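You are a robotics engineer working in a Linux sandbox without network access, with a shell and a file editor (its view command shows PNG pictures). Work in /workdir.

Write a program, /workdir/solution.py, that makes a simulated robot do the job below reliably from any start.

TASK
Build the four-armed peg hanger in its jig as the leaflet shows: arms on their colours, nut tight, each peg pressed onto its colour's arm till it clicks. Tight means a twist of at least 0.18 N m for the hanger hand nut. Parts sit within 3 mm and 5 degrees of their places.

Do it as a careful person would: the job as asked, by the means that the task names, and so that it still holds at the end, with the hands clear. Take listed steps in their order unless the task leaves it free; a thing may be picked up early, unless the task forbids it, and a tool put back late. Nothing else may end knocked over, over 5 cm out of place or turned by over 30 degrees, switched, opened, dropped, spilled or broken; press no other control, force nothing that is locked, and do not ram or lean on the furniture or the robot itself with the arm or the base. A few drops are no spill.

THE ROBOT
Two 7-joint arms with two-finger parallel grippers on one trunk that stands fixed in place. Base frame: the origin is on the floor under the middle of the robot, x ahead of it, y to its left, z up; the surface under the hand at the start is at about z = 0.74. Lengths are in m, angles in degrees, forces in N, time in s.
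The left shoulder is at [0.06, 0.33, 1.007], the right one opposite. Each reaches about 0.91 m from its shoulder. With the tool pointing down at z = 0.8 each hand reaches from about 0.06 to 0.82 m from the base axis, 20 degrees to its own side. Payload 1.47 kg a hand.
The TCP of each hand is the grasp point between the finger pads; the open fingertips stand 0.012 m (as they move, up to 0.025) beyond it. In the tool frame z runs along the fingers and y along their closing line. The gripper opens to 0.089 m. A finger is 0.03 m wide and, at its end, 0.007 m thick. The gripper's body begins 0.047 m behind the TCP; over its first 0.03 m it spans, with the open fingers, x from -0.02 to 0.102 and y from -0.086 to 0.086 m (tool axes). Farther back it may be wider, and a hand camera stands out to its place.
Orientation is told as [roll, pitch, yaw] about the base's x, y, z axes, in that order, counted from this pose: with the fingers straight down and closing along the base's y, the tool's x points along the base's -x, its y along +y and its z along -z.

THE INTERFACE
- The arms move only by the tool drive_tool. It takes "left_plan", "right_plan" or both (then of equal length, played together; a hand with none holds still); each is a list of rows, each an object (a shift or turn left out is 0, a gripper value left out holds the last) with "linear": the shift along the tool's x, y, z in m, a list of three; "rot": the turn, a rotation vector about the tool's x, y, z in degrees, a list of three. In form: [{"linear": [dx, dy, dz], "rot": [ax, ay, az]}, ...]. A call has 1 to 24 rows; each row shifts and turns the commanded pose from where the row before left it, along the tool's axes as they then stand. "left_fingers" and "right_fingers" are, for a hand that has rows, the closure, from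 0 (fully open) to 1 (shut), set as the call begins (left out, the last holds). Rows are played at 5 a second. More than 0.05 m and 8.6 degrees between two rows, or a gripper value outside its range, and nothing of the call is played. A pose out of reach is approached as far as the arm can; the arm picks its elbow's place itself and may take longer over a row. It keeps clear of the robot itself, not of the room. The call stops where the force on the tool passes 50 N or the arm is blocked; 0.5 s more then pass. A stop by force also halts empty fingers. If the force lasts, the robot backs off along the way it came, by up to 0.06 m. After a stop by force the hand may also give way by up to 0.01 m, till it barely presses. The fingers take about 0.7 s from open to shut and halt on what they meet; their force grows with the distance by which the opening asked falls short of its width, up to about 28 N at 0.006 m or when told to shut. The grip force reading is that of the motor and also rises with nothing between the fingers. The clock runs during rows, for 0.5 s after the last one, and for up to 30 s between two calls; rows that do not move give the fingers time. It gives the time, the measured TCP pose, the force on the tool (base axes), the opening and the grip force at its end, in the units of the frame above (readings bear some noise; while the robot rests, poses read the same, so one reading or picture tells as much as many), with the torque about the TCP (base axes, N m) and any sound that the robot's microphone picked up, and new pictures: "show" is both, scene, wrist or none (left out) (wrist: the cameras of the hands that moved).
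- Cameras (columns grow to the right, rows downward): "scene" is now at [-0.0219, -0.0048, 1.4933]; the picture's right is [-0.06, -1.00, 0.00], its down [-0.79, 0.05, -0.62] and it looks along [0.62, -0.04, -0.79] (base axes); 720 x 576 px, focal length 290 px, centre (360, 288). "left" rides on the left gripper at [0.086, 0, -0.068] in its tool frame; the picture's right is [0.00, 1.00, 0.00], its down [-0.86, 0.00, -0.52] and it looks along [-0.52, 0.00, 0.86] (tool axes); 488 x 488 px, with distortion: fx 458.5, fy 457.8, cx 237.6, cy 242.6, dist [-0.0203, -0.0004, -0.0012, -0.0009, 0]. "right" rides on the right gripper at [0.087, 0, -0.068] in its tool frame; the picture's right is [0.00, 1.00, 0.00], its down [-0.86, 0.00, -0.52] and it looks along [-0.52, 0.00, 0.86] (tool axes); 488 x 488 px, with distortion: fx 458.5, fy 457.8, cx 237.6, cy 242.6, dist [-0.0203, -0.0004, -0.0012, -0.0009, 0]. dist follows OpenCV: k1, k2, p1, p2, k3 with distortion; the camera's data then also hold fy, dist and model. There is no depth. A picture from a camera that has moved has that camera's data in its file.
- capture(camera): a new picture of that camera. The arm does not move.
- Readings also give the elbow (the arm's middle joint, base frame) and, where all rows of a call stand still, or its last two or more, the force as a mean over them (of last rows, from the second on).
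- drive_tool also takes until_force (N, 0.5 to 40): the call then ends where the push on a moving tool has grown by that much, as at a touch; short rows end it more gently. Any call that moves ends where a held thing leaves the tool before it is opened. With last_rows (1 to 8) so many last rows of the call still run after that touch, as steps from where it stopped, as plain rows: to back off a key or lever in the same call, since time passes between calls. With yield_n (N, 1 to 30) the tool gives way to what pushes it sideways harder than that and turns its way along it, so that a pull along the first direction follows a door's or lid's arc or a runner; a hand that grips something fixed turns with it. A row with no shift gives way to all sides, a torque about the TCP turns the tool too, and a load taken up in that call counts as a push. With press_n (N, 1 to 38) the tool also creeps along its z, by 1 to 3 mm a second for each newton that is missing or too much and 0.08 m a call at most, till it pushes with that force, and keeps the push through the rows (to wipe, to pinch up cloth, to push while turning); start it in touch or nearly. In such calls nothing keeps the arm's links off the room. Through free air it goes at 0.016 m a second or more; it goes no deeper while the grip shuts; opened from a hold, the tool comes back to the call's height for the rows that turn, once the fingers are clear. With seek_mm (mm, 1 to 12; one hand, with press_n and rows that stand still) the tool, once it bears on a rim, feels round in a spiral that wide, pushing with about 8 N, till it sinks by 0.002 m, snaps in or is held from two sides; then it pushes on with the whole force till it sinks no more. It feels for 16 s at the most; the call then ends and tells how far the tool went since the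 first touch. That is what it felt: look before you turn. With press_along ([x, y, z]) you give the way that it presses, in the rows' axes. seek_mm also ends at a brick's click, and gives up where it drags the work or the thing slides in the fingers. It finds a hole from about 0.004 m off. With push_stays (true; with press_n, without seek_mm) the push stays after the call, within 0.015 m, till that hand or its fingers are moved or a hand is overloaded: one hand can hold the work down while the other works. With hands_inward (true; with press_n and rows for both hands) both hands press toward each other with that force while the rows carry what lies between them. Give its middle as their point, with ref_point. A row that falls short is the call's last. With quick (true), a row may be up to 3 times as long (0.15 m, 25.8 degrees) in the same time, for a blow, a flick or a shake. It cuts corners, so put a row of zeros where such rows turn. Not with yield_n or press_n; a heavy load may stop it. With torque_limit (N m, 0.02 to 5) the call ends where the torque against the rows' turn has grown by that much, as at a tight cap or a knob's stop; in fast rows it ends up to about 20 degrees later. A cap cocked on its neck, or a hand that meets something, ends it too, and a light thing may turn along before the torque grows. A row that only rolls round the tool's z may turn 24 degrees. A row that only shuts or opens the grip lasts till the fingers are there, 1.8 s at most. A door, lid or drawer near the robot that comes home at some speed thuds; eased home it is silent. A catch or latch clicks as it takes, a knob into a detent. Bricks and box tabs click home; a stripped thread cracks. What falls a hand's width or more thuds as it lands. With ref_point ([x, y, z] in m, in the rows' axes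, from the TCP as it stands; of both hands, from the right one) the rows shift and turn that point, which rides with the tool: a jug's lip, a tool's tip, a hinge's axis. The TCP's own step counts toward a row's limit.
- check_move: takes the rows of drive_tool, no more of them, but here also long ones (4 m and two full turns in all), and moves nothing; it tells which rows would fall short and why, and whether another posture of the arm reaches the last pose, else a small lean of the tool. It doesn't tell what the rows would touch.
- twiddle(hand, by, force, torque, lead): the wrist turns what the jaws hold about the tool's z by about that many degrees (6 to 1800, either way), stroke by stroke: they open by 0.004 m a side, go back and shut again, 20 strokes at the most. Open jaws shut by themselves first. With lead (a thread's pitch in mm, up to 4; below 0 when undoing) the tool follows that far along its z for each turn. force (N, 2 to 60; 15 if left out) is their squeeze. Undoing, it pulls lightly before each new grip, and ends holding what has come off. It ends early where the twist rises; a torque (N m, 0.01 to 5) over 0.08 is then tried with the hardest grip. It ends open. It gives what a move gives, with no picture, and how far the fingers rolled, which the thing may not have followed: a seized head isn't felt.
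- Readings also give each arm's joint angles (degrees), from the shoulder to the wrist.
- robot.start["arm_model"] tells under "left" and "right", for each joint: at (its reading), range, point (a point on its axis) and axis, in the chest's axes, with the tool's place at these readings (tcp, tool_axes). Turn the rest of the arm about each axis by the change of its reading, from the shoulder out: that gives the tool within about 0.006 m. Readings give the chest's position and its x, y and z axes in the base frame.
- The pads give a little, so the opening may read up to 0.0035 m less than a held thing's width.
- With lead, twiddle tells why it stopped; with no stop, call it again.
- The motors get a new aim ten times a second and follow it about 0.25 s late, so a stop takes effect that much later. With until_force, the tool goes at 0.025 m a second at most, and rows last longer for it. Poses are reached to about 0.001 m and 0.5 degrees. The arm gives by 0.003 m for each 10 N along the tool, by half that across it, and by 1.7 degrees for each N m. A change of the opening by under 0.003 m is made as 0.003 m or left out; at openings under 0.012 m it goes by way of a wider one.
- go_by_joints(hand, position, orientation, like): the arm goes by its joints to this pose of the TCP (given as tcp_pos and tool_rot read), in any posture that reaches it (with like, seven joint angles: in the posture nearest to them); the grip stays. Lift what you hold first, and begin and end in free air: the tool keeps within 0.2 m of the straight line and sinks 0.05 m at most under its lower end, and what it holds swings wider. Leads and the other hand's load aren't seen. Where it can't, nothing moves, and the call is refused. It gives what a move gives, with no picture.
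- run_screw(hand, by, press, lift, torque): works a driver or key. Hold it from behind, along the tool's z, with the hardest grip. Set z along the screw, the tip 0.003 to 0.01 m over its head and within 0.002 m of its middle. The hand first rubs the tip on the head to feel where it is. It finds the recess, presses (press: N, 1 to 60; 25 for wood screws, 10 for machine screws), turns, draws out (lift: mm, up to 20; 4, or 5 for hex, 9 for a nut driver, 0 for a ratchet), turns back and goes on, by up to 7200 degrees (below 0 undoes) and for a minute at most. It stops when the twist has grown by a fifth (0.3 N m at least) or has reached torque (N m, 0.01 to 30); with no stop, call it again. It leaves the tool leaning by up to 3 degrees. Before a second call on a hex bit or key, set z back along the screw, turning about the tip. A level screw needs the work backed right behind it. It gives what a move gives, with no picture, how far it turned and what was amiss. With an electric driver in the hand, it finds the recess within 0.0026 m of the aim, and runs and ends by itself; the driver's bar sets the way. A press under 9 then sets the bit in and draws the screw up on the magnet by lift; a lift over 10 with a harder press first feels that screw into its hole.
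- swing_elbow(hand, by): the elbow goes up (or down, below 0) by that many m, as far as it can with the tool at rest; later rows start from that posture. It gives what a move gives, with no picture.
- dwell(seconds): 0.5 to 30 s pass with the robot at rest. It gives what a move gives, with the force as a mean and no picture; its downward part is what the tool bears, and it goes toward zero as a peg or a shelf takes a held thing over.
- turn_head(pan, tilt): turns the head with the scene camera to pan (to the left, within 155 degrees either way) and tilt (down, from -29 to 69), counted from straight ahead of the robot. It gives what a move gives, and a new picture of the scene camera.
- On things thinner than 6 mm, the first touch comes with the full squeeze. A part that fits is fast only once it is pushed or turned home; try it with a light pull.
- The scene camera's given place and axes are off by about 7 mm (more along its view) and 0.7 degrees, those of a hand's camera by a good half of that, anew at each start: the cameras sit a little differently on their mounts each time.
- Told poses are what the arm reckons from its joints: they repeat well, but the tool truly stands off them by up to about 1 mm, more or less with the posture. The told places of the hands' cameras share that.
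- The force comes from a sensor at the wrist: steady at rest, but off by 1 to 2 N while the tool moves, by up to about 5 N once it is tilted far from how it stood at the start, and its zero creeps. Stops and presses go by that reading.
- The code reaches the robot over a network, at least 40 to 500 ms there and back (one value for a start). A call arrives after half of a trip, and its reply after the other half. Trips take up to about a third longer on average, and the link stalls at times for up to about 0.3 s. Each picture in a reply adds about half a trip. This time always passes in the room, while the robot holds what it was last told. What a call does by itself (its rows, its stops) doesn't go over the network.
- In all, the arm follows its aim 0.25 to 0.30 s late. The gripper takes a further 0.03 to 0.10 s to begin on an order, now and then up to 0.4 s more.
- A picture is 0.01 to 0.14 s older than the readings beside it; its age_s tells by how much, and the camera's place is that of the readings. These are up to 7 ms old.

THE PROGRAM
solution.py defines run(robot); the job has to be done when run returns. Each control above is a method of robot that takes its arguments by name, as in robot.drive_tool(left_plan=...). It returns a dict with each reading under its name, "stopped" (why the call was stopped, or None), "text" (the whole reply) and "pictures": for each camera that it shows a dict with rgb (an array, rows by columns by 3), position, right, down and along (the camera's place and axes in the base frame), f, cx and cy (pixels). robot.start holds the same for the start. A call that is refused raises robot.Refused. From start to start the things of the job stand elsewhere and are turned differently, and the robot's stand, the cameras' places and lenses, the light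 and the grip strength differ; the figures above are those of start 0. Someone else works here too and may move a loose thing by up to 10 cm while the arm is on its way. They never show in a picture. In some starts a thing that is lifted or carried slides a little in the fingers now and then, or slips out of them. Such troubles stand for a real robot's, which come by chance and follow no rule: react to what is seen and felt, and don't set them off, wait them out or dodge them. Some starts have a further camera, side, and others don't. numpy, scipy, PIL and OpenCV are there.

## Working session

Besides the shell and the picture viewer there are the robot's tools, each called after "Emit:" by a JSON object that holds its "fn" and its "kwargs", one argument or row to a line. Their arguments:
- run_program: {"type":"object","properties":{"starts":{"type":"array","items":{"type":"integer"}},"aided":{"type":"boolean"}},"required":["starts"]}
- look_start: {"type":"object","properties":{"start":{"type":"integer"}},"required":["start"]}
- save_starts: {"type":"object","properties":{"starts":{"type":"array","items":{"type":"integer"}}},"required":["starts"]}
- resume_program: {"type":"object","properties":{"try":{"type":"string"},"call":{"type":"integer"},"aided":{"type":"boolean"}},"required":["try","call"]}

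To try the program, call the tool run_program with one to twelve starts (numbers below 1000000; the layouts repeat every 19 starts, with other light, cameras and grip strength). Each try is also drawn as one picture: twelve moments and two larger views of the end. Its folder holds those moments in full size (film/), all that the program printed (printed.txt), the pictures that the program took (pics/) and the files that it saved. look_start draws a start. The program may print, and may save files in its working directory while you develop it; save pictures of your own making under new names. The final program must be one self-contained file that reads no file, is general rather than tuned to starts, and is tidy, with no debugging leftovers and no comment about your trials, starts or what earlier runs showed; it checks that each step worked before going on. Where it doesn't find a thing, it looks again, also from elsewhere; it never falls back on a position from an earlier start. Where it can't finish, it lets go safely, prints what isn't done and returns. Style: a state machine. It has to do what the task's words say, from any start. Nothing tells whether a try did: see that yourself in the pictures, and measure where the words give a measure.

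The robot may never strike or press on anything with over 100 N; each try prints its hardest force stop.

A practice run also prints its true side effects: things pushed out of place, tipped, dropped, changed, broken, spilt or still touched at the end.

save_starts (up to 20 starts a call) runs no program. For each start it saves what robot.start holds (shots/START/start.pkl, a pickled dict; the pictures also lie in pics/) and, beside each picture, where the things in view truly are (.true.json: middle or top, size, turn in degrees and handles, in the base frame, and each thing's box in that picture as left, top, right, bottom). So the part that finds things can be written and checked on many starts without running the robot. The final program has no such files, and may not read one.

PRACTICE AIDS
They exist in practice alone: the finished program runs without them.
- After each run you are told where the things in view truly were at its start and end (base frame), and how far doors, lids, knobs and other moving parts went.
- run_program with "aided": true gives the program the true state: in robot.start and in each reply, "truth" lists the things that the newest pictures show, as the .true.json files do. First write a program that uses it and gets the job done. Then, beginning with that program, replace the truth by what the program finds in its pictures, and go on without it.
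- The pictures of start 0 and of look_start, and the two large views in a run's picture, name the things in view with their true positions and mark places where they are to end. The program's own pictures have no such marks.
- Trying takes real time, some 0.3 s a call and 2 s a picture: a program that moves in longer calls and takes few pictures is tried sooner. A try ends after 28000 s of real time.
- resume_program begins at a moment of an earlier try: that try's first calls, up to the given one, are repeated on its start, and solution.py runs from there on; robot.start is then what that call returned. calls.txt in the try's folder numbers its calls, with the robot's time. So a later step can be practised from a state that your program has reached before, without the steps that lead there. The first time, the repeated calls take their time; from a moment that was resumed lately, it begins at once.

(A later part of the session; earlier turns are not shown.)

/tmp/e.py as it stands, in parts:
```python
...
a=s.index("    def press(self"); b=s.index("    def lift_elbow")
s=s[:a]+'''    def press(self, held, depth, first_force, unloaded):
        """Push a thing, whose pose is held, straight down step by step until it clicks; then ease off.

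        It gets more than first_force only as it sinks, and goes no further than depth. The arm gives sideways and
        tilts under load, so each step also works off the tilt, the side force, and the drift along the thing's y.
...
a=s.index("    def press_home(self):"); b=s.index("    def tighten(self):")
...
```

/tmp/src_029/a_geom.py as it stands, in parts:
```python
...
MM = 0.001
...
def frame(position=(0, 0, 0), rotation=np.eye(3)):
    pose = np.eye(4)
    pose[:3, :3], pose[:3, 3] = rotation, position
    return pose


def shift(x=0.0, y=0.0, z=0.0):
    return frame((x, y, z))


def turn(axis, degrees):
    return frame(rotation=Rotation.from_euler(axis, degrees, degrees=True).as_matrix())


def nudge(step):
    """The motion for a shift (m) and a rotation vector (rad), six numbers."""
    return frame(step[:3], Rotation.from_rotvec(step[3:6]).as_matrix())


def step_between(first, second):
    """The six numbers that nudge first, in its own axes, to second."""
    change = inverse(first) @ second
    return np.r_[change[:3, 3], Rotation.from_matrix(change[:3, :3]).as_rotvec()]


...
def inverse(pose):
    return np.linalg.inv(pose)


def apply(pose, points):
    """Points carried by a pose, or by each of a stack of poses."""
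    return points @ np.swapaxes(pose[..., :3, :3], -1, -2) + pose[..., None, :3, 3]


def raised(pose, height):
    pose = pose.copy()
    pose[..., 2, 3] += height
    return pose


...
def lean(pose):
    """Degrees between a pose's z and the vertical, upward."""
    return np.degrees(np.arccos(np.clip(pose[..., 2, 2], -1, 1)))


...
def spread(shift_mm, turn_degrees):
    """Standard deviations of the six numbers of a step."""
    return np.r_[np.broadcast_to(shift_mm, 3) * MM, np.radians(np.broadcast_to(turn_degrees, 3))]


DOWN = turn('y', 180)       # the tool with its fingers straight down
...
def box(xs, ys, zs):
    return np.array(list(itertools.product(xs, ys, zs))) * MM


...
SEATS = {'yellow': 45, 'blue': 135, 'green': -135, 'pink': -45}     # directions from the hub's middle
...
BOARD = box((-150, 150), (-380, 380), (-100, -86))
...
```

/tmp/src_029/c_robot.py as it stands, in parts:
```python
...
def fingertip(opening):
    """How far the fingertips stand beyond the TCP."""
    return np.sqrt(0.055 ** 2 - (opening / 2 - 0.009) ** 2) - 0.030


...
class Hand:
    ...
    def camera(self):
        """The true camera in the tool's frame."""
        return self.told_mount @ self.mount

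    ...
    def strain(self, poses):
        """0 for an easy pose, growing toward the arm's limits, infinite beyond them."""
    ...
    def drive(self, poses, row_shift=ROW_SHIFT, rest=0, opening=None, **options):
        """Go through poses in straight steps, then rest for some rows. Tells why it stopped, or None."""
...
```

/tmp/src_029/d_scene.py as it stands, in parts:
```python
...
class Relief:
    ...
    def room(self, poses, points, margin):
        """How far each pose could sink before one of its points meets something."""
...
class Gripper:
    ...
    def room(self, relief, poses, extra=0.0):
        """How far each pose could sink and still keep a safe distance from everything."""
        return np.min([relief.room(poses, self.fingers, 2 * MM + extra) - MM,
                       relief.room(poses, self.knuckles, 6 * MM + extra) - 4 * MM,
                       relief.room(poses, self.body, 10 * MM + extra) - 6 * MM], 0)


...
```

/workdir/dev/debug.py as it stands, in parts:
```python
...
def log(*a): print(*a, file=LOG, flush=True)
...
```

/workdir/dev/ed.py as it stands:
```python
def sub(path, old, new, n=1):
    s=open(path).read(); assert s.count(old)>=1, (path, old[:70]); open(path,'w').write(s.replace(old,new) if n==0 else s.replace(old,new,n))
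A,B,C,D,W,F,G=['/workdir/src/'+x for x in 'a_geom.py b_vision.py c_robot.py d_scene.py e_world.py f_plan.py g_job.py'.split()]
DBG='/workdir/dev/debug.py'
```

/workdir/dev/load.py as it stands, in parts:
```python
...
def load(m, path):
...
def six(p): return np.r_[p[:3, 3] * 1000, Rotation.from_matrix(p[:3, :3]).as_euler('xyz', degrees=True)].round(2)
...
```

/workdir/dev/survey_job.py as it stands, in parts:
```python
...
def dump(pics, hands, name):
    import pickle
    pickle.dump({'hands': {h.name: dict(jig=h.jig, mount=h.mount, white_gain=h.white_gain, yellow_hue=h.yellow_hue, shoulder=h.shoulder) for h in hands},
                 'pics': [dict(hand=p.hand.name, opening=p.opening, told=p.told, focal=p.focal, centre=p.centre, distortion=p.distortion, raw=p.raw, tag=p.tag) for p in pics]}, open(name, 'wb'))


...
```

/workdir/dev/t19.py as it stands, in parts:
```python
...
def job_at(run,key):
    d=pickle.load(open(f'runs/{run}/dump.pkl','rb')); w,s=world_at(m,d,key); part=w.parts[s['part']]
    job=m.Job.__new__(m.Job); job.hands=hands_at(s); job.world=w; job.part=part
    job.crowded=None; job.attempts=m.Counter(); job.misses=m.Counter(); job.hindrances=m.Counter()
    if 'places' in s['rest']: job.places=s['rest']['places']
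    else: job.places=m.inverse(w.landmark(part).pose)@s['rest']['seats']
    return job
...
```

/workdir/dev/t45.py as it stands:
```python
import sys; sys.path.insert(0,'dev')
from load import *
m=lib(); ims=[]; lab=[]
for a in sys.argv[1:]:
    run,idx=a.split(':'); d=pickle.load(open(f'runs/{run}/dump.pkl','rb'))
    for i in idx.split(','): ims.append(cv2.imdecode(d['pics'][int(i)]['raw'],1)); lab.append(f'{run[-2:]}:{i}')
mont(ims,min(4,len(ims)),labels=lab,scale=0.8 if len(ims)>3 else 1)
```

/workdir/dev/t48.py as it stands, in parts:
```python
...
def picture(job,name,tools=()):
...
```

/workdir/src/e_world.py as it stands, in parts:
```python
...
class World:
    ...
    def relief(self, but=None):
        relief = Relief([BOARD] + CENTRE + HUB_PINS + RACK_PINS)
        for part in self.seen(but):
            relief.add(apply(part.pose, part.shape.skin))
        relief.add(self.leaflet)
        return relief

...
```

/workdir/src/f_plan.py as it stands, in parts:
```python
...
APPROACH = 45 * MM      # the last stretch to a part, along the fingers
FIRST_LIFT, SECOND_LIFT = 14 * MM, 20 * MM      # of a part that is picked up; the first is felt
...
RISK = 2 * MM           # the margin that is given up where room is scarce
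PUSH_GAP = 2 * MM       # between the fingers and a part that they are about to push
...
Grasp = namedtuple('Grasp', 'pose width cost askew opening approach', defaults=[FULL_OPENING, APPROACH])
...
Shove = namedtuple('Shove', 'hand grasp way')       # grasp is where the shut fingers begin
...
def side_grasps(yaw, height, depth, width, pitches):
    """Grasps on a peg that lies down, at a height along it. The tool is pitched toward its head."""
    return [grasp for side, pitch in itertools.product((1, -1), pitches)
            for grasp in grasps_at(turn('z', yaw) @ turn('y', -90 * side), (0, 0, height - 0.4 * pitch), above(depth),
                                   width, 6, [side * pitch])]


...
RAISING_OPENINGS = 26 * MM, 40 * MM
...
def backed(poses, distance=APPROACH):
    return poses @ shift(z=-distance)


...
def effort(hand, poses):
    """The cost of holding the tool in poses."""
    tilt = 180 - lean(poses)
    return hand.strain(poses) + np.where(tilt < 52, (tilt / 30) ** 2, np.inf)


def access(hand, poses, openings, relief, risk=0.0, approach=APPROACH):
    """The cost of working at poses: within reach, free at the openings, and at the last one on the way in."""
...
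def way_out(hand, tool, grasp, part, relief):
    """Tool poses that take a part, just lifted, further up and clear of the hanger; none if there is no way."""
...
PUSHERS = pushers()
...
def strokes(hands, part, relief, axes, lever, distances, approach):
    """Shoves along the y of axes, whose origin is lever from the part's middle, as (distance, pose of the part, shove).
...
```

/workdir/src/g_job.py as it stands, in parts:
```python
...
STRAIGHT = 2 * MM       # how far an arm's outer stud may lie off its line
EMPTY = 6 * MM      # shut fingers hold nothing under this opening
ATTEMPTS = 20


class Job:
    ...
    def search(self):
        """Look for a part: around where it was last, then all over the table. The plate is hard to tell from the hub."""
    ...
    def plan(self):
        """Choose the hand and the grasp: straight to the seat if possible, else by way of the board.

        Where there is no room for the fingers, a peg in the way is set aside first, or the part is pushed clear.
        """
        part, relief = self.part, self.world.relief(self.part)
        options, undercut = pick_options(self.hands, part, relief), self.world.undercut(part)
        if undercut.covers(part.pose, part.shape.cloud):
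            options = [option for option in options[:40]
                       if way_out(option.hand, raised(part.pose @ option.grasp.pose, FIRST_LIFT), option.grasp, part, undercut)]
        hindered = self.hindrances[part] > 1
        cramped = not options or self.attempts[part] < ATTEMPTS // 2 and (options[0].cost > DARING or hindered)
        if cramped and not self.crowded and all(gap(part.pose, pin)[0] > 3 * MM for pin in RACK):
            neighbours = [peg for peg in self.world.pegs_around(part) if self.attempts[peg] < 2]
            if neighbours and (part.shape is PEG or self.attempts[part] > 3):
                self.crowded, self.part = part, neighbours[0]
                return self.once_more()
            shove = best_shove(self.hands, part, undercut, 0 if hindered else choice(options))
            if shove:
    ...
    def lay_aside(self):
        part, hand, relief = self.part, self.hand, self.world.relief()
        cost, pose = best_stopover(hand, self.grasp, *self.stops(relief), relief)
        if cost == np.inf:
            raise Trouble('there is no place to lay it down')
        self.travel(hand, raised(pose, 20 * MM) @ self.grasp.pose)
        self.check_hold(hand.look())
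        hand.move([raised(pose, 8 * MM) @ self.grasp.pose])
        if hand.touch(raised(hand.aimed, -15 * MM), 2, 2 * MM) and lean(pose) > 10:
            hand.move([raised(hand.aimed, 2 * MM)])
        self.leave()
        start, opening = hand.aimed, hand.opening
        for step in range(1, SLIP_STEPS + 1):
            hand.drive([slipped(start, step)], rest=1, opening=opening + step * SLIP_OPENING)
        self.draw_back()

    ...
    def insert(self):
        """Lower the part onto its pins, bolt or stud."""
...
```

Emit:
{"fn": "resume_program", "kwargs": {
  "try": "030_start152",
  "call": 684
}}

```text
start 152: the program ran to its end; ended at 1798 s after 408 calls; force stops 0; side effects: none; picture: runs/031_start152/film.png
truly, at the start (base frame, m): pink hanger arm middle [0.621, -0.315, 0.762], turned 0.0 degrees; yellow hanger arm middle [0.621, 0.1, 0.762], turned 0.0 degrees; blue hanger arm middle [0.621, 0.155, 0.762], turned 0.0 degrees; green hanger arm middle [0.621, -0.26, 0.762], turned 0.0 degrees; hanger clamp plate middle [0.692, 0.255, 0.761], turned -116.0 degrees; hanger hand nut middle [0.521, -0.452, 0.762], turned 7.0 degrees; pink hanger peg middle [0.499, -0.323, 0.782], turned 0.0 degrees; pink hanger peg middle [0.499, 0.105, 0.782], turned 0.0 degrees; pink hanger peg middle [0.441, -0.381, 0.782], turned 0.0 degrees; yellow hanger peg middle [0.441, 0.163, 0.782], turned 0.0 degrees; yellow hanger peg middle [0.441, -0.265, 0.782], turned 0.0 degrees; yellow hanger peg middle [0.499, 0.221, 0.782], turned 0.0 degrees; blue hanger peg middle [0.499, 0.163, 0.782], turned 0.0 degrees; blue hanger peg middle [0.441, 0.221, 0.782], turned 0.0 degrees; blue hanger peg middle [0.499, -0.265, 0.782], turned 0.0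 degrees; green hanger peg middle [0.441, -0.323, 0.782], turned 0.0 degrees
truly, at the end (base frame, m): pink hanger arm middle [0.625, -0.142, 0.847], turned -45.0 degrees; yellow hanger arm middle [0.624, -0.017, 0.847], turned 45.0 degrees; blue hanger arm middle [0.499, -0.017, 0.847], turned 135.0 degrees; green hanger arm middle [0.499, -0.142, 0.847], turned -135.0 degrees; hanger clamp plate middle [0.561, -0.08, 0.856], turned 157.0 degrees; hanger hand nut middle [0.561, -0.08, 0.871], turned 91.0 degrees; pink hanger peg middle [0.671, -0.188, 0.877], turned -45.0 degrees; pink hanger peg middle [0.643, -0.16, 0.877], turned -45.0 degrees; pink hanger peg middle [0.614, -0.132, 0.877], turned -45.0 degrees; yellow hanger peg middle [0.642, 0.001, 0.877], turned 46.0 degrees; yellow hanger peg middle [0.67, 0.029, 0.877], turned 46.0 degrees; yellow hanger peg middle [0.613, -0.028, 0.877], turned -134.0 degrees; blue hanger peg middle [0.481, 0.001, 0.877], turned -45.0 degrees; blue hanger peg middle [0.453, 0.03, 0.877], turned -45.0 degrees; blue hanger peg middle [0.509, -0.027, 0.877], turned 135.0 degrees; green hanger peg middle [0.482, -0.16, 0.877], turned 45.0 degrees
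The hanger is built.
```

```bash
cd /workdir && for X in 156 148; do grep "STATE\|TROUBLE\|measure\|recognise\|  grasp" runs/030_start$X/log.txt | grep -B2 "TROUBLE Lost" | grep -v "^--" | sed 's/  */ /g; s/clump .* sup/sup/' | cut -c1-150 ; done | head -24
```

```text
STATE pick #517 yellow peg
 measure yellow peg pics [113] sup 0.28 n 29 pose [-59.34 302.14 -86. -0.01 0.01 -1.81] step [ 2.66 1.14 -0. -0.01 0.01 -1.81]
TROUBLE Lost it is not where it was
STATE pick #559 yellow peg
 measure yellow peg pics [125] sup 0.00 n 0 pose [-120. 243. -86. 0. 0. 0.] step [0. 0. 0. 0. 0. 0.]
TROUBLE Lost it is not where it was
STATE examine #562 yellow peg
 recognise yellow peg pics [126, 127, 128] sup 0.00 n 0 pose [-130.11 216.89 -56.48 90. 89.95 158.54]
TROUBLE Lost it is not where it was
STATE pick #823 blue peg
 measure blue peg pics [171] sup 0.09 n 9 pose [-61.79 244.16 -86. -0.01 0. 1.18] step [ 0.21 1.16 0. -0.01 0. 1.18]
TROUBLE Lost it is not where it was
STATE pick #925 blue peg
 measure blue peg pics [190] sup 0.07 n 6 pose [-120.28 300.16 -86. -0.01 0. 6.42] step [-0.28 -0.84 0. -0.01 -0. 6.42]
TROUBLE Lost it is not where it was
STATE pick #623 yellow peg
 measure yellow peg pics [137] sup 0.00 n 0 pose [-62. 301. -86. 0. 0. 0.] step [0. 0. 0. 0. 0. 0.]
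TROUBLE Lost it is not where it was
 recognise yellow peg pics [138, 139, 140] sup 0.99 n 215 pose [-77.33 229.11 -71.45 179.24 85.37 -53.35]
STATE plan #636 yellow peg
TROUBLE Lost no grasp reaches it
```

```bash
cd /workdir && grep "FORCED\|recognise white" runs/030_start156/log.txt | sed 's/  */ /g' | cut -c1-150; grep "FORCED\|recognise white\|Dropped" runs/030_start148/log.txt | sed 's/  */ /g' | cut -c1-150; python3 - <<'E'
import re
for r in ('156','148'):
    L=open(f'/workdir/runs/030_start{r}/log.txt').read(); i=L.index('FORCED DROP white' if r=='156' else 'TROUBLE Dropped it left'); print(re.findall(r'pic (\d+) ',L[i:])[:3])
E
```

```text
 recognise white clamp plate pics [22, 21, 20] clump 2048 [-103. 380. -79.] sup 1.00 n 210 pose [-100.25 383.04 -86.48 -9.76 -14.32 -54.16]
FORCED DROP green arm [ -31.31 -77.45 45.17 0. 0.06 -140.76]
 recognise white clamp plate pics [71, 72, 73] clump 9334 [-100. 382. -80.] sup 1.00 n 507 pose [-99.48 382.95 -85.87 -17.59 -0.14 -0.54]
FORCED DROP white clamp plate [-68.43 261.1 30.34 -15.51 -6.38 -47.62]
 recognise white clamp plate pics [79, 80, 81] clump 10603 [-109. 253. -72.] sup 0.91 n 393 pose [-108.27 251.71 -68.16 162.74 -2.41 177.91]
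 recognise white clamp plate pics [84, 85, 86] clump 10719 [-109. 254. -71.] sup 0.89 n 378 pose [-107.71 252.33 -67.88 171.46 13.94 -111.27]
 recognise white clamp plate pics [90, 91, 92] clump 9308 [ 93. 297. -73.] sup 0.92 n 407 pose [ 92.56 294.85 -85.23 0.93 -0.86 32.59]
FORCED DROP yellow peg [ -24.99 224.69 21.76 1.5 -9.75 -167.58]
FORCED DROP blue peg [-62.22 172.13 21.47 -0.09 0.06 164.76]
 recognise white clamp plate pics [19, 20, 22, 21] clump 2332 [-31. 387. -81.] sup 1.00 n 312 pose [-30.58 388.06 -87.41 -15.03 -4.73 -15.35]
FORCED DROP green arm [ 12.26 -52.82 47.92 -0. -0.21 -134.32]
 recognise white clamp plate pics [73, 74, 75] clump 9353 [-30. 388. -81.] sup 0.96 n 492 pose [-30.1 388.04 -87.66 -15.4 -3.37 -11.91]
TROUBLE Dropped it left the fingers
 recognise white clamp plate pics [81, 82, 83] clump 8767 [-21. 335. -73.] sup 0.83 n 394 pose [-20.82 335.12 -85.44 0.09 0.05 42.29]
 recognise white clamp plate pics [86, 87, 88] clump 8439 [-21. 335. -74.] sup 0.83 n 407 pose [-21.1 334.84 -85.91 0.33 0.49 -47.35]
FORCED DROP orange nut [ -21.51 -177.19 29.03 -0.06 0.18 -8.16]
FORCED DROP pink peg [ 48.53 -69.59 23.31 0.19 -0.04 -37.76]
FORCED DROP blue peg [-62.88 193.92 -9.63 0.31 0.28 -14.28]
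['76', '77', '78']
['78', '79', '80']
```

```bash
cd /workdir && python3 dev/t45.py 030_start156:76,84,113,125 030_start148:78,79,86,137
```

```text
(no output)
```

View /workdir/pics/m.png

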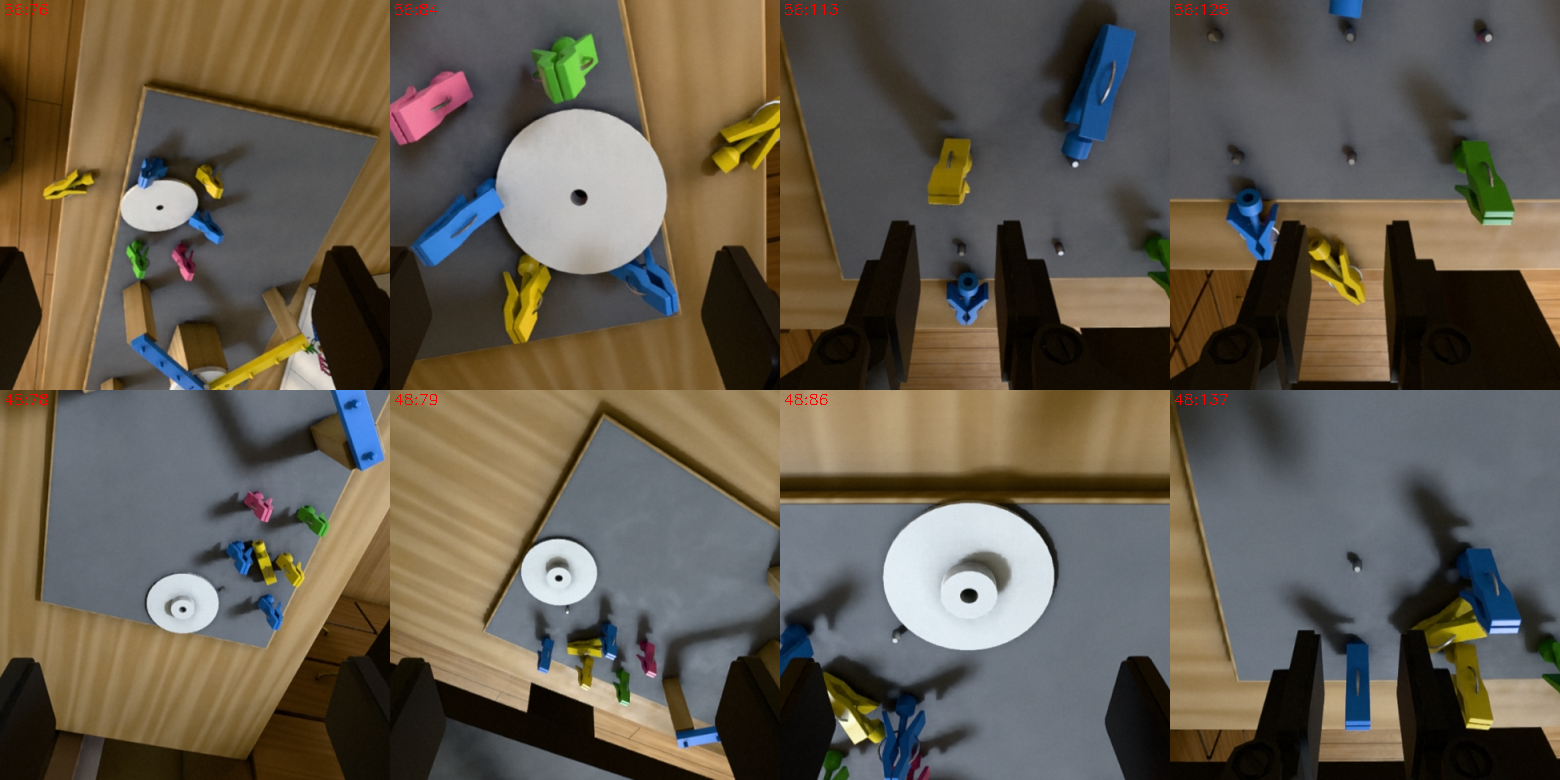

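```bash
cd /workdir && cat src/*.py > /tmp/final.py && (python3 -m pyflakes /tmp/final.py 2>&1 | head); awk 'length>125{print FILENAME": "FNR": "length}' src/*.py | tr '\n' ';'; echo; python3 - <<'E'
import ast,re,collections
s=open('/tmp/final.py').read(); t=ast.parse(s)
words=collections.Counter(re.findall(r'[A-Za-z_]\w*',s))
names=[]
for n in ast.walk(t):
    if isinstance(n,(ast.FunctionDef,ast.ClassDef)): names.append(n.name)
    elif isinstance(n,ast.Name) and isinstance(n.ctx,ast.Store): names.append(n.id)
    elif isinstance(n,ast.Attribute) and isinstance(n.ctx,ast.Store): names.append(n.attr)
    elif isinstance(n,ast.arg): names.append(n.arg)
print('once only:',sorted({n for n in names if words[n]<2}))
# unused locals / args per function
for f in ast.walk(t):
    if isinstance(f,ast.FunctionDef):
        st={n.id for n in ast.walk(f) if isinstance(n,ast.Name) and isinstance(n.ctx,ast.Store)}|{a.arg for a in f.args.args}
        ld={n.id for n in ast.walk(f) if isinstance(n,ast.Name) and isinstance(n.ctx,ast.Load)}
        if st-ld-{'_','self'}: print(f.name,st-ld-{'_','self'})
print(len(s.splitlines()), [l for l in s.splitlines() if re.search(r'open\(|pickle|truth|start \d|trial|debug',l)])
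E
sed -n '112,186p' src/b_vision.py
```

```text
python3.13: No module named pyflakes
src/b_vision.py: 34: 131;src/b_vision.py: 156: 126;src/b_vision.py: 266: 128;src/b_vision.py: 270: 129;src/b_vision.py: 305: 126;src/c_robot.py: 142: 127;src/d_scene.py: 106: 128;src/f_plan.py: 30: 126;src/f_plan.py: 105: 128;src/f_plan.py: 139: 134;src/f_plan.py: 331: 133;src/g_job.py: 8: 134;src/g_job.py: 220: 127;src/g_job.py: 264: 128;
once only: ['__str__']
lay_aside {'part'}
2253 []
    """Points on the edges of a coloured seat, and the outward directions there."""
    across, along = np.linspace(-10, 10, 12), np.linspace(15, 38, 14)
    marks = np.array([(13, y, 0, -1, 0, 0) for y in across]
                     + [(x, 12 * side, 0, 0, side, 0) for x in along for side in (1, -1)], float)
    rotation = turn('z', SEATS[colour])[:3, :3]
    return marks[:, :3] @ rotation.T * MM, marks[:, 3:] @ rotation.T


def seat_edges(picture, to_camera, reach):
    found = []
    for colour in SEATS:
        points, outward = seat_marks(colour)
        pixels = picture.project(points, to_camera)
        along = unit(picture.project(points + MM * np.cross(outward, (0, 0, 1)), to_camera) - pixels)
        normals = along[:, ::-1] * (1, -1)
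        normals *= np.sign(dot(normals, picture.project(points + MM * outward, to_camera) - pixels))[:, None]
        offsets, good = picture.edges(colour, pixels, normals, reach)
        good &= picture.shows(pixels)
        found.append((points[good], (pixels + normals * offsets[:, None])[good], normals[good]))
    return Edges(picture, *map(np.concatenate, zip(*found)))


def find_hub(picture, height):
    """The hub's edges and its pose in the picture's frame, from four colour patches in their order; or None."""
    spots = []
    for colour in SEATS:
        _, _, stats, centres = cv2.connectedComponentsWithStats(picture.masks[colour].astype(np.uint8))
        centres, areas = centres[1:], stats[1:, cv2.CC_STAT_AREA]
        if not (areas > 80).any():
            return None
        largest = np.argsort(-areas)[:min(14, (areas > 80).sum())]
        spots.append(picture.on_level(centres[largest], height) @ (1, 1j, 0))
    pattern = 28 * MM * np.exp(1j * np.radians(list(SEATS.values())))
    groups = np.array(list(itertools.product(*spots)))
    middles = groups.mean(1)
    turns = np.angle((groups - middles[:, None]) @ pattern.conj())
    errors = abs(groups - middles[:, None] - pattern * np.exp(1j * turns[:, None])).max(1)
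    best = errors.argmin()
    if errors[best] > 8 * MM:
        return None
    hub = shift(middles[best].real, middles[best].imag, height) @ turn('z', np.degrees(turns[best]))
    step = np.zeros(6)
    for reach in (10, 6, 3, 2):
        edges = seat_edges(picture, picture.to_camera @ hub @ nudge(step), reach)
        step = solve(lambda s: misfit(edges, picture.to_camera @ hub @ nudge(s)), step, spread(10, (0.5, 0.5, 10)), reach / 3)
    hub = hub @ nudge(step)
    return (edges, hub) if (abs(misfit(edges, picture.to_camera @ hub)) < 1).sum() > 90 else None


def calibrate(hand, pictures):
    """Fit the camera's mount, and the jig's place on its level, to the seats and posts as seen from several sides."""
    def errors(unknowns):
        mount, jig = nudge(unknowns[:6]), before @ nudge(unknowns[6:])
        misfits = [misfit(edges, inverse(edges.picture.told @ mount) @ jig) for edges in sightings]
        return np.concatenate([each - np.clip(each, -1, 1).mean() for each in misfits])

    seats = [found[0] for found in (find_hub(picture, 0) for picture in pictures) if found]
    if len(seats) < 4:
        return False
    for reach in (None, 5, 2):
        sightings = list(seats)
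        for picture in pictures if reach else ():
            blinds = screens(picture, POSTS, 'wood', np.eye(4), [(None, piece) for piece in CENTRE])
            edges = part_edges(picture, POSTS, 'wood', np.eye(4), blinds, reach)[0]
            sightings += [edges] if edges and len(edges.points) > 40 else []
        before, unknowns = hand.jig, np.r_[step_between(np.eye(4), hand.mount), np.zeros(6)]
        for scale in (2, 1) if reach else (20, 4, 1):
            unknowns = solve(errors, unknowns, np.r_[spread(5, 0.6), spread((20, 20, 0.01), (0.05, 0.05, 5))], scale)
        hand.mount, hand.jig = nudge(unknowns[:6]), level(before @ nudge(unknowns[6:]), before[2, 3])
        for picture in pictures:
            picture.develop()
    return np.median(abs(errors(unknowns))) < 0.8


def white_gain(pictures):
```

```bash
cd /workdir && awk 'length>124{print FILENAME":"FNR": "$0}' src/*.py | sed 's/src\///'; awk 'length>120' src/*.py | wc -l
```

```text
a_geom.py:158:         self.look_alikes = [np.eye(4)] + [frame(self.middle) @ turn(axis, 180) @ frame(-self.middle) for axis in look_alikes]
b_vision.py:34:             'yellow': (off_wood > np.interp(saturation, (0.65, 0.9), (6.5, 4))) & (hue < 68) & (saturation > 0.25) & (chroma > 38),
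b_vision.py:156:         step = solve(lambda s: misfit(edges, picture.to_camera @ hub @ nudge(s)), step, spread(10, (0.5, 0.5, 10)), reach / 3)
b_vision.py:266:     fingers = [(None, apply(picture.tool, piece)) for piece in finger_pieces(picture.opening) + knuckle_pieces(picture.opening)]
b_vision.py:270:         widths = np.arcsin(np.minimum(1, [(shape.size + 15 * MM) / np.linalg.norm(middle), size / np.linalg.norm(centre - eye)]))
b_vision.py:305:         return [frame(picture.camera[:3, :2] @ aside) @ pose for picture, aside in zip(pictures, unknowns[6:].reshape(-1, 2))]
b_vision.py:414:     fits = [measure(shape, colour, guess, spread(8, 25), pictures, others, (14, 9, 5, 2)) for guess in guesses(shape, clump)]
c_robot.py:142:         nearness = [1 - spare / 0.04, 2 - spare / 0.006, (35 - bend) / 15, (abs(twist) - 140) / 25, 0.7 * inmost / OWN_SIDE[0]]
c_robot.py:233:         """By how many degrees the joints have drifted toward a flipped shoulder or wrist, where they run into their ends."""
d_scene.py:106:     costs = hand.strain(poses) + ((180 - lean(poses)) / 24) ** 2 + 5 * blocked + np.clip(slant - 40, 0, None) / 4 + 60 * farther
d_scene.py:142:             between = [a @ nudge(step_between(a, b) * share) for a, b in zip(across, across[1:]) for share in (1 / 3, 2 / 3)]
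f_plan.py:30:         tool = turn('y', pitch) @ turn('z', flip) @ DOWN @ shift(z=depth(abs(np.radians(pitch))) * MM - fingertip(width * MM))
f_plan.py:105:     PEG: [('x', 0, 0, 0)] + [(axis, side * tilt, side * tilt, 20) for side in (1, -1) for axis, tilt in (('x', 90), ('y', 95))]}
f_plan.py:139:     for opening, back, things in checks + [(openings[-1], back, relief) for back in np.arange(0.3 * APPROACH, approach - 0.02, 0.02)]:
f_plan.py:225:     totals = np.array([access(hand, poses, [0], relief, RISK, approach) for hand in hands]) + [each.cost for each in PUSHERS]
f_plan.py:249:     """How to push a part over the table toward where the choice of grasps is widest; None unless that beats the present one.
f_plan.py:331:                 further = np.minimum(further, access(hand, handiest, RAISING_OPENINGS, relief) if fallen else effort(hand, handiest))
g_job.py:8: PROBES = np.array([(0, 0), (0, 0), (1.5, 0), (-1.5, 0), (0, 0), (0, 1.3), (0, -1.3), (2.8, 0), (-2.8, 0)]) * MM    # aims after misses
g_job.py:220:             costs.append([getattr(direct_option(peg, options, seat, relief), 'cost', 30 if options else 60) for seat in seats])
g_job.py:264:                        if way_out(option.hand, raised(part.pose @ option.grasp.pose, FIRST_LIFT), option.grasp, part, undercut)]
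g_job.py:604:                 hand.drive([raised(hand.aimed, 25 * MM) if self.holding else backed(hand.aimed, 30 * MM)], row_shift=10 * MM)
38
```

```bash
cd /workdir && awk 'length>120 && length<=124{print FILENAME":"FNR": "$0}' src/*.py | sed 's/src\///'
```

```text
b_vision.py:38:             'orange': (off_wood < np.where(saturation > 0.5, -4.5, -11)) & (hue > 10) & (saturation > 0.27) & (chroma > 35),
c_robot.py:47:     return [np.concatenate([box((-half, half), (side * inner, side * (inner + thick)), [tip - up]) for half, up in outline])
c_robot.py:241:         like = np.array([-self.side * np.degrees(np.arctan2(y, x)), 0, 0, 110, 0, posture.bend, -self.side * posture.twist])
c_robot.py:244:             self.call('go_by_joints', hand=self.name, position=self.aim[:3, 3].tolist(), orientation=orientation.tolist(),
e_world.py:63:                 + [(colour, apply(turn('z', angle), box((13, 45), (-12, 12), (-6, 0)))) for colour, angle in SEATS.items()]
e_world.py:140:             spacing, low, high = 2.5 * MM, around[:2] - part.shape.size - 40 * MM, around[:2] + part.shape.size + 40 * MM
e_world.py:147:         spots = np.concatenate([spots + ground[:, None] * (0, 0, 1), (spots + top[:, None] * (0, 0, 1))[top > -40 * MM]])
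f_plan.py:48:         depths = [(3.2, 0)] if roll % 180 == 0 else [(5, 0), (1, 1), (-2, 3)] if skew == 0 else [(5, 0), (3, 1), (1.5, 3)]
f_plan.py:75: RAISING = [grasp for grasp in side_grasps(0, 52, 7, 12, [41]) + side_grasps(90, 36, 4.2, 26, [50]) if grasp.pose[2, 0] < 0]
f_plan.py:177:     room = np.minimum(Gripper(grasp.width).room(relief, ways, -RISK), relief.room(ways, load, 0)).reshape(ways.shape[:3])
f_plan.py:231:             row[left] += access(hand, frame((distance + PUSH_GAP) * ahead) @ poses[left], [0], relief, RISK, approach) / 4
f_plan.py:234:             shove = Shove(hands[side], Grasp(inverse(part.pose) @ poses[index], 0, 0, False, 0, approach), distance * ahead)
f_plan.py:251:     A short push square to the part is tried first. Else it may go any way or turn the part by an end, and the fingers may
f_plan.py:268:             for distance, pose, shove in strokes(hands, part, relief, axes, offset * middle[:3, 0], distances, approach):
f_plan.py:324:         on_board = ((placed[..., :2] > BOARD[0, :2] + 12 * MM) & (placed[..., :2] < BOARD[-1, :2] - 12 * MM)).all((1, 2))
g_job.py:179:         alike = [part for part in loose if part.shape is first.shape and (part.shape is ARM or part.colour == first.colour)]
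g_job.py:233:         """Look for a part: around where it was last, then all over the table. The plate is hard to tell from the hub."""
```

```bash
cd /workdir && rm -rf /tmp/src_pre && cp -r src /tmp/src_pre && cat > /tmp/e3.py <<'E'
import sys; sys.path.insert(0,'/workdir/dev')
from ed import *
def brk(path, before, after, indent):
    """Break a line between two pieces of text."""
    sub(path, before + ' ' + after, before + '\n' + ' ' * indent + after)
brk(A,"[frame(self.middle) @ turn(axis, 180) @ frame(-self.middle)","for axis in look_alikes]",42)
sub(B,"""            'yellow': (off_wood > np.interp(saturation, (0.65, 0.9), (6.5, 4))) & (hue < 68) & (saturation > 0.25) & (chroma > 38),
""","""            'yellow': ((off_wood > np.interp(saturation, (0.65, 0.9), (6.5, 4)))
                       & (hue < 68) & (saturation > 0.25) & (chroma > 38)),
""")
sub(B,"""            'orange': (off_wood < np.where(saturation > 0.5, -4.5, -11)) & (hue > 10) & (saturation > 0.27) & (chroma > 35),
""","""            'orange': ((off_wood < np.where(saturation > 0.5, -4.5, -11))
                       & (hue > 10) & (saturation > 0.27) & (chroma > 35)),
""")
brk(B,"picture.to_camera @ hub @ nudge(s)), step,","spread(10, (0.5, 0.5, 10)), reach / 3)",21)
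brk(B,"fingers = [(None, apply(picture.tool, piece))","for piece in finger_pieces",15)
brk(B,"[(shape.size + 15 * MM) / np.linalg.norm(middle),","size / np.linalg.norm(centre - eye)]))",42)
brk(B,"return [frame(picture.camera[:3, :2] @ aside) @ pose","for picture, aside in",16)
brk(B,"pictures, others, (14, 9, 5, 2))","for guess in guesses",12)
brk(C,"(abs(twist) - 140) / 25,","0.7 * inmost",20)
sub(C,'''"""By how many degrees the joints have drifted toward a flipped shoulder or wrist, where they run into their ends."""''','''"""By how many degrees the joints have drifted toward a flipped shoulder or wrist, and so toward their ends."""''')
brk(C,"(side * inner, side * (inner + thick)), [tip - up])","for half, up in outline])",28)
brk(C,"0, 0, 110, 0,","posture.bend, -self.side",25)
sub(C,"""position=self.aim[:3, 3].tolist(), orientation=orientation.tolist(),
                      like=like.tolist())""","""position=self.aim[:3, 3].tolist(),
                      orientation=orientation.tolist(), like=like.tolist())""")
sub(D,"""    costs = hand.strain(poses) + ((180 - lean(poses)) / 24) ** 2 + 5 * blocked + np.clip(slant - 40, 0, None) / 4 + 60 * farther
""","""    costs = (hand.strain(poses) + ((180 - lean(poses)) / 24) ** 2 + 5 * blocked + np.clip(slant - 40, 0, None) / 4
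             + 60 * farther)
""")
brk(D,"between = [a @ nudge(step_between(a, b) * share)","for a, b in zip(across, across[1:]) for share",23)
brk(W,"box((13, 45), (-12, 12), (-6, 0))))","for colour, angle in SEATS.items()]",19)
sub(W,"""            spacing, low, high = 2.5 * MM, around[:2] - part.shape.size - 40 * MM, around[:2] + part.shape.size + 40 * MM
""","""            margin = part.shape.size + 40 * MM
            spacing, low, high = 2.5 * MM, around[:2] - margin, around[:2] + margin
""")
brk(W,"np.concatenate([spots + ground[:, None] * (0, 0, 1),","(spots + top",32)
sub(F,"""        tool = turn('y', pitch) @ turn('z', flip) @ DOWN @ shift(z=depth(abs(np.radians(pitch))) * MM - fingertip(width * MM))
""","""        reach = depth(abs(np.radians(pitch))) * MM - fingertip(width * MM)
        tool = turn('y', pitch) @ turn('z', flip) @ DOWN @ shift(z=reach)
""")
sub(F,"""        depths = [(3.2, 0)] if roll % 180 == 0 else [(5, 0), (1, 1), (-2, 3)] if skew == 0 else [(5, 0), (3, 1), (1.5, 3)]
""","""        depths = [(3.2, 0)] if roll % 180 == 0 else \\
            [(5, 0), (1, 1), (-2, 3)] if skew == 0 else [(5, 0), (3, 1), (1.5, 3)]
""")
brk(F,"side_grasps(90, 36, 4.2, 26, [50])","if grasp.pose[2, 0] < 0]",11)
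brk(F,"[(axis, side * tilt, side * tilt, 20)","for side in (1, -1) for axis",29)
sub(F,"""    for opening, back, things in checks + [(openings[-1], back, relief) for back in np.arange(0.3 * APPROACH, approach - 0.02, 0.02)]:
""","""    checks += [(openings[-1], back, relief) for back in np.arange(0.3 * APPROACH, approach - 0.02, 0.02)]
    for opening, back, things in checks:
""")
brk(F,"room(relief, ways, -RISK),","relief.room(ways, load, 0))",22)
sub(F,"""    totals = np.array([access(hand, poses, [0], relief, RISK, approach) for hand in hands]) + [each.cost for each in PUSHERS]
""","""    totals = np.array([access(hand, poses, [0], relief, RISK, approach) for hand in hands])
    totals += [pusher.cost for pusher in PUSHERS]
""")
sub(F,"""            row[left] += access(hand, frame((distance + PUSH_GAP) * ahead) @ poses[left], [0], relief, RISK, approach) / 4
""","""            ends = frame((distance + PUSH_GAP) * ahead) @ poses[left]
            row[left] += access(hand, ends, [0], relief, RISK, approach) / 4
""")
sub(F,"""            shove = Shove(hands[side], Grasp(inverse(part.pose) @ poses[index], 0, 0, False, 0, approach), distance * ahead)
""","""            grasp = Grasp(inverse(part.pose) @ poses[index], 0, 0, False, 0, approach)
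            shove = Shove(hands[side], grasp, distance * ahead)
""")
sub(F,'''    """How to push a part over the table toward where the choice of grasps is widest; None unless that beats the present one.

    A short push square to the part is tried first. Else it may go any way or turn the part by an end, and the fingers may
    reach in under the hanger. Where no push leads to a grasp, the longest is better than none.
''','''    """How to push a part toward where the choice of grasps is widest; None unless that beats the present one.

    A short push square to the part is tried first. Else it may go any way or turn the part by an end, and the fingers
    may reach in under the hanger. Where no push leads to a grasp, the longest is better than none.
''')
sub(F,"""            for distance, pose, shove in strokes(hands, part, relief, axes, offset * middle[:3, 0], distances, approach):
""","""            lever = offset * middle[:3, 0]
            for distance, pose, shove in strokes(hands, part, relief, axes, lever, distances, approach):
""")
sub(F,"""        on_board = ((placed[..., :2] > BOARD[0, :2] + 12 * MM) & (placed[..., :2] < BOARD[-1, :2] - 12 * MM)).all((1, 2))
""","""        on_board = (abs(placed[..., :2]) < BOARD[-1, :2] - 12 * MM).all((1, 2))
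""")
sub(F,"""                further = np.minimum(further, access(hand, handiest, RAISING_OPENINGS, relief) if fallen else effort(hand, handiest))
""","""                onward = access(hand, handiest, RAISING_OPENINGS, relief) if fallen else effort(hand, handiest)
                further = np.minimum(further, onward)
""")
sub(G,"""PROBES = np.array([(0, 0), (0, 0), (1.5, 0), (-1.5, 0), (0, 0), (0, 1.3), (0, -1.3), (2.8, 0), (-2.8, 0)]) * MM    # aims after misses
NUT_TORQUE, NUT_PITCH = 0.27, 1.5
ASIDE = 24 * MM
""","""NUT_TORQUE, NUT_PITCH = 0.27, 1.5       # N m, and mm for each turn
ASIDE = 24 * MM         # how far from its arm a peg is held to be seen
""")
sub(G,"""ATTEMPTS = 20
""","""ATTEMPTS = 20           # for each part

# how far off its seat a part is aimed, by the number of misses
PROBES = np.array([(0, 0), (0, 0), (1.5, 0), (-1.5, 0), (0, 0), (0, 1.3), (0, -1.3), (2.8, 0), (-2.8, 0)]) * MM
""")
sub(G,"EMPTY = 6 * MM      #","EMPTY = 6 * MM          #")
brk(G,"alike = [part for part in loose","if part.shape is first.shape",17)
brk(G,"'cost', 30 if options else 60)","for seat in seats])",26)
sub(G,'''        """Look for a part: around where it was last, then all over the table. The plate is hard to tell from the hub."""''',
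'''        """Look for a part: around where it was last, then all over the table, and for the plate also on the hub."""''')
sub(G,"""            options = [option for option in options[:40]
                       if way_out(option.hand, raised(part.pose @ option.grasp.pose, FIRST_LIFT), option.grasp, part, undercut)]
""","""            lifted = raised(part.pose, FIRST_LIFT)
            options = [option for option in options[:40]
                       if way_out(option.hand, lifted @ option.grasp.pose, option.grasp, part, undercut)]
""")
sub(G,"""                hand.drive([raised(hand.aimed, 25 * MM) if self.holding else backed(hand.aimed, 30 * MM)], row_shift=10 * MM)
""","""                clear = raised(hand.aimed, 25 * MM) if self.holding else backed(hand.aimed, 30 * MM)
                hand.drive([clear], row_shift=10 * MM)
""")
sub(G,"""        part, hand, relief = self.part, self.hand, self.world.relief()
        cost, pose = best_stopover""","""        hand, relief = self.hand, self.world.relief()
        cost, pose = best_stopover""")
E
python3 /tmp/e3.py && awk 'length>120{print FILENAME":"FNR}' src/*.py; cat > /tmp/cmp.py <<'E'
import ast,glob,sys
def fs(d):
    t=ast.parse(''.join(open(f).read() for f in sorted(glob.glob(d+'/*.py')))); o={}
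    for n in t.body:
        if isinstance(n,ast.ClassDef):
            for k in n.body: o[n.name+'.'+getattr(k,'name',ast.dump(k)[:60])]=ast.dump(k)
        else: o[getattr(n,'name',ast.unparse(n)[:30])]=ast.dump(n)
    return o
a,b=fs('/tmp/src_pre'),fs('/workdir/src'); print('changed:',[k for k in a.keys()|b.keys() if a.get(k)!=b.get(k)])
E
python3 /tmp/cmp.py; cat > /tmp/t.py <<'E'
import sys,hashlib,os; sys.path.insert(0,'dev')
import load,types
def lib(*n):
    m=types.ModuleType('s'); exec(''.join(open(f'{sys.argv[1]}/{f}').read() for f in sorted(os.listdir(sys.argv[1])) if f.endswith('.py')),m.__dict__); return m
load.lib=lib
from t19 import *
out=[]
for run in ('030_start152','030_start154','029_start143'):
    d=pickle.load(open(f'runs/{run}/dump.pkl','rb'))
    for k in [k for k in sorted(d['snaps']) if k[1]=='plan'][:16:2]:
        job=job_at(run,k)
        try: s=job.plan(); out.append((s.__name__,job.hand.name,six(job.grasp.pose).tolist()))
        except Exception as e: out.append(repr(e))
print(len(out),hashlib.md5(repr(out).encode()).hexdigest(),sorted({o[0] if isinstance(o,tuple) else o for o in out}))
E
python3 /tmp/t.py /tmp/src_pre & python3 /tmp/t.py /workdir/src; wait
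```

```text
changed: ['Job.recover', 'grasps_at', 'strokes', 'best_shove', 'Job.lay_aside', 'World.traces', 'Job.plan', 'Hand.winding', 'access', 'stopovers', 'Job.search']
24 1c8998f318327f072f71e550248bb246 ['pick', 'shove']
24 1c8998f318327f072f71e550248bb246 ['pick', 'shove']
```

```bash
cd /workdir && cat src/*.py > solution.py && rm -rf /tmp/src_032 && cp -r src /tmp/src_032 && python3 -c "import solution; print(solution.run)" && rm -rf __pycache__ && md5sum solution.py && wc -l solution.py && tail -5 solution.py
```

```text
<function run at 0x7f0a5cf67ce0>
49e1aae896bbedd2107a61a5222e3da0  solution.py
2286 solution.py
        return None


def run(robot):
    Job(robot).run()
```

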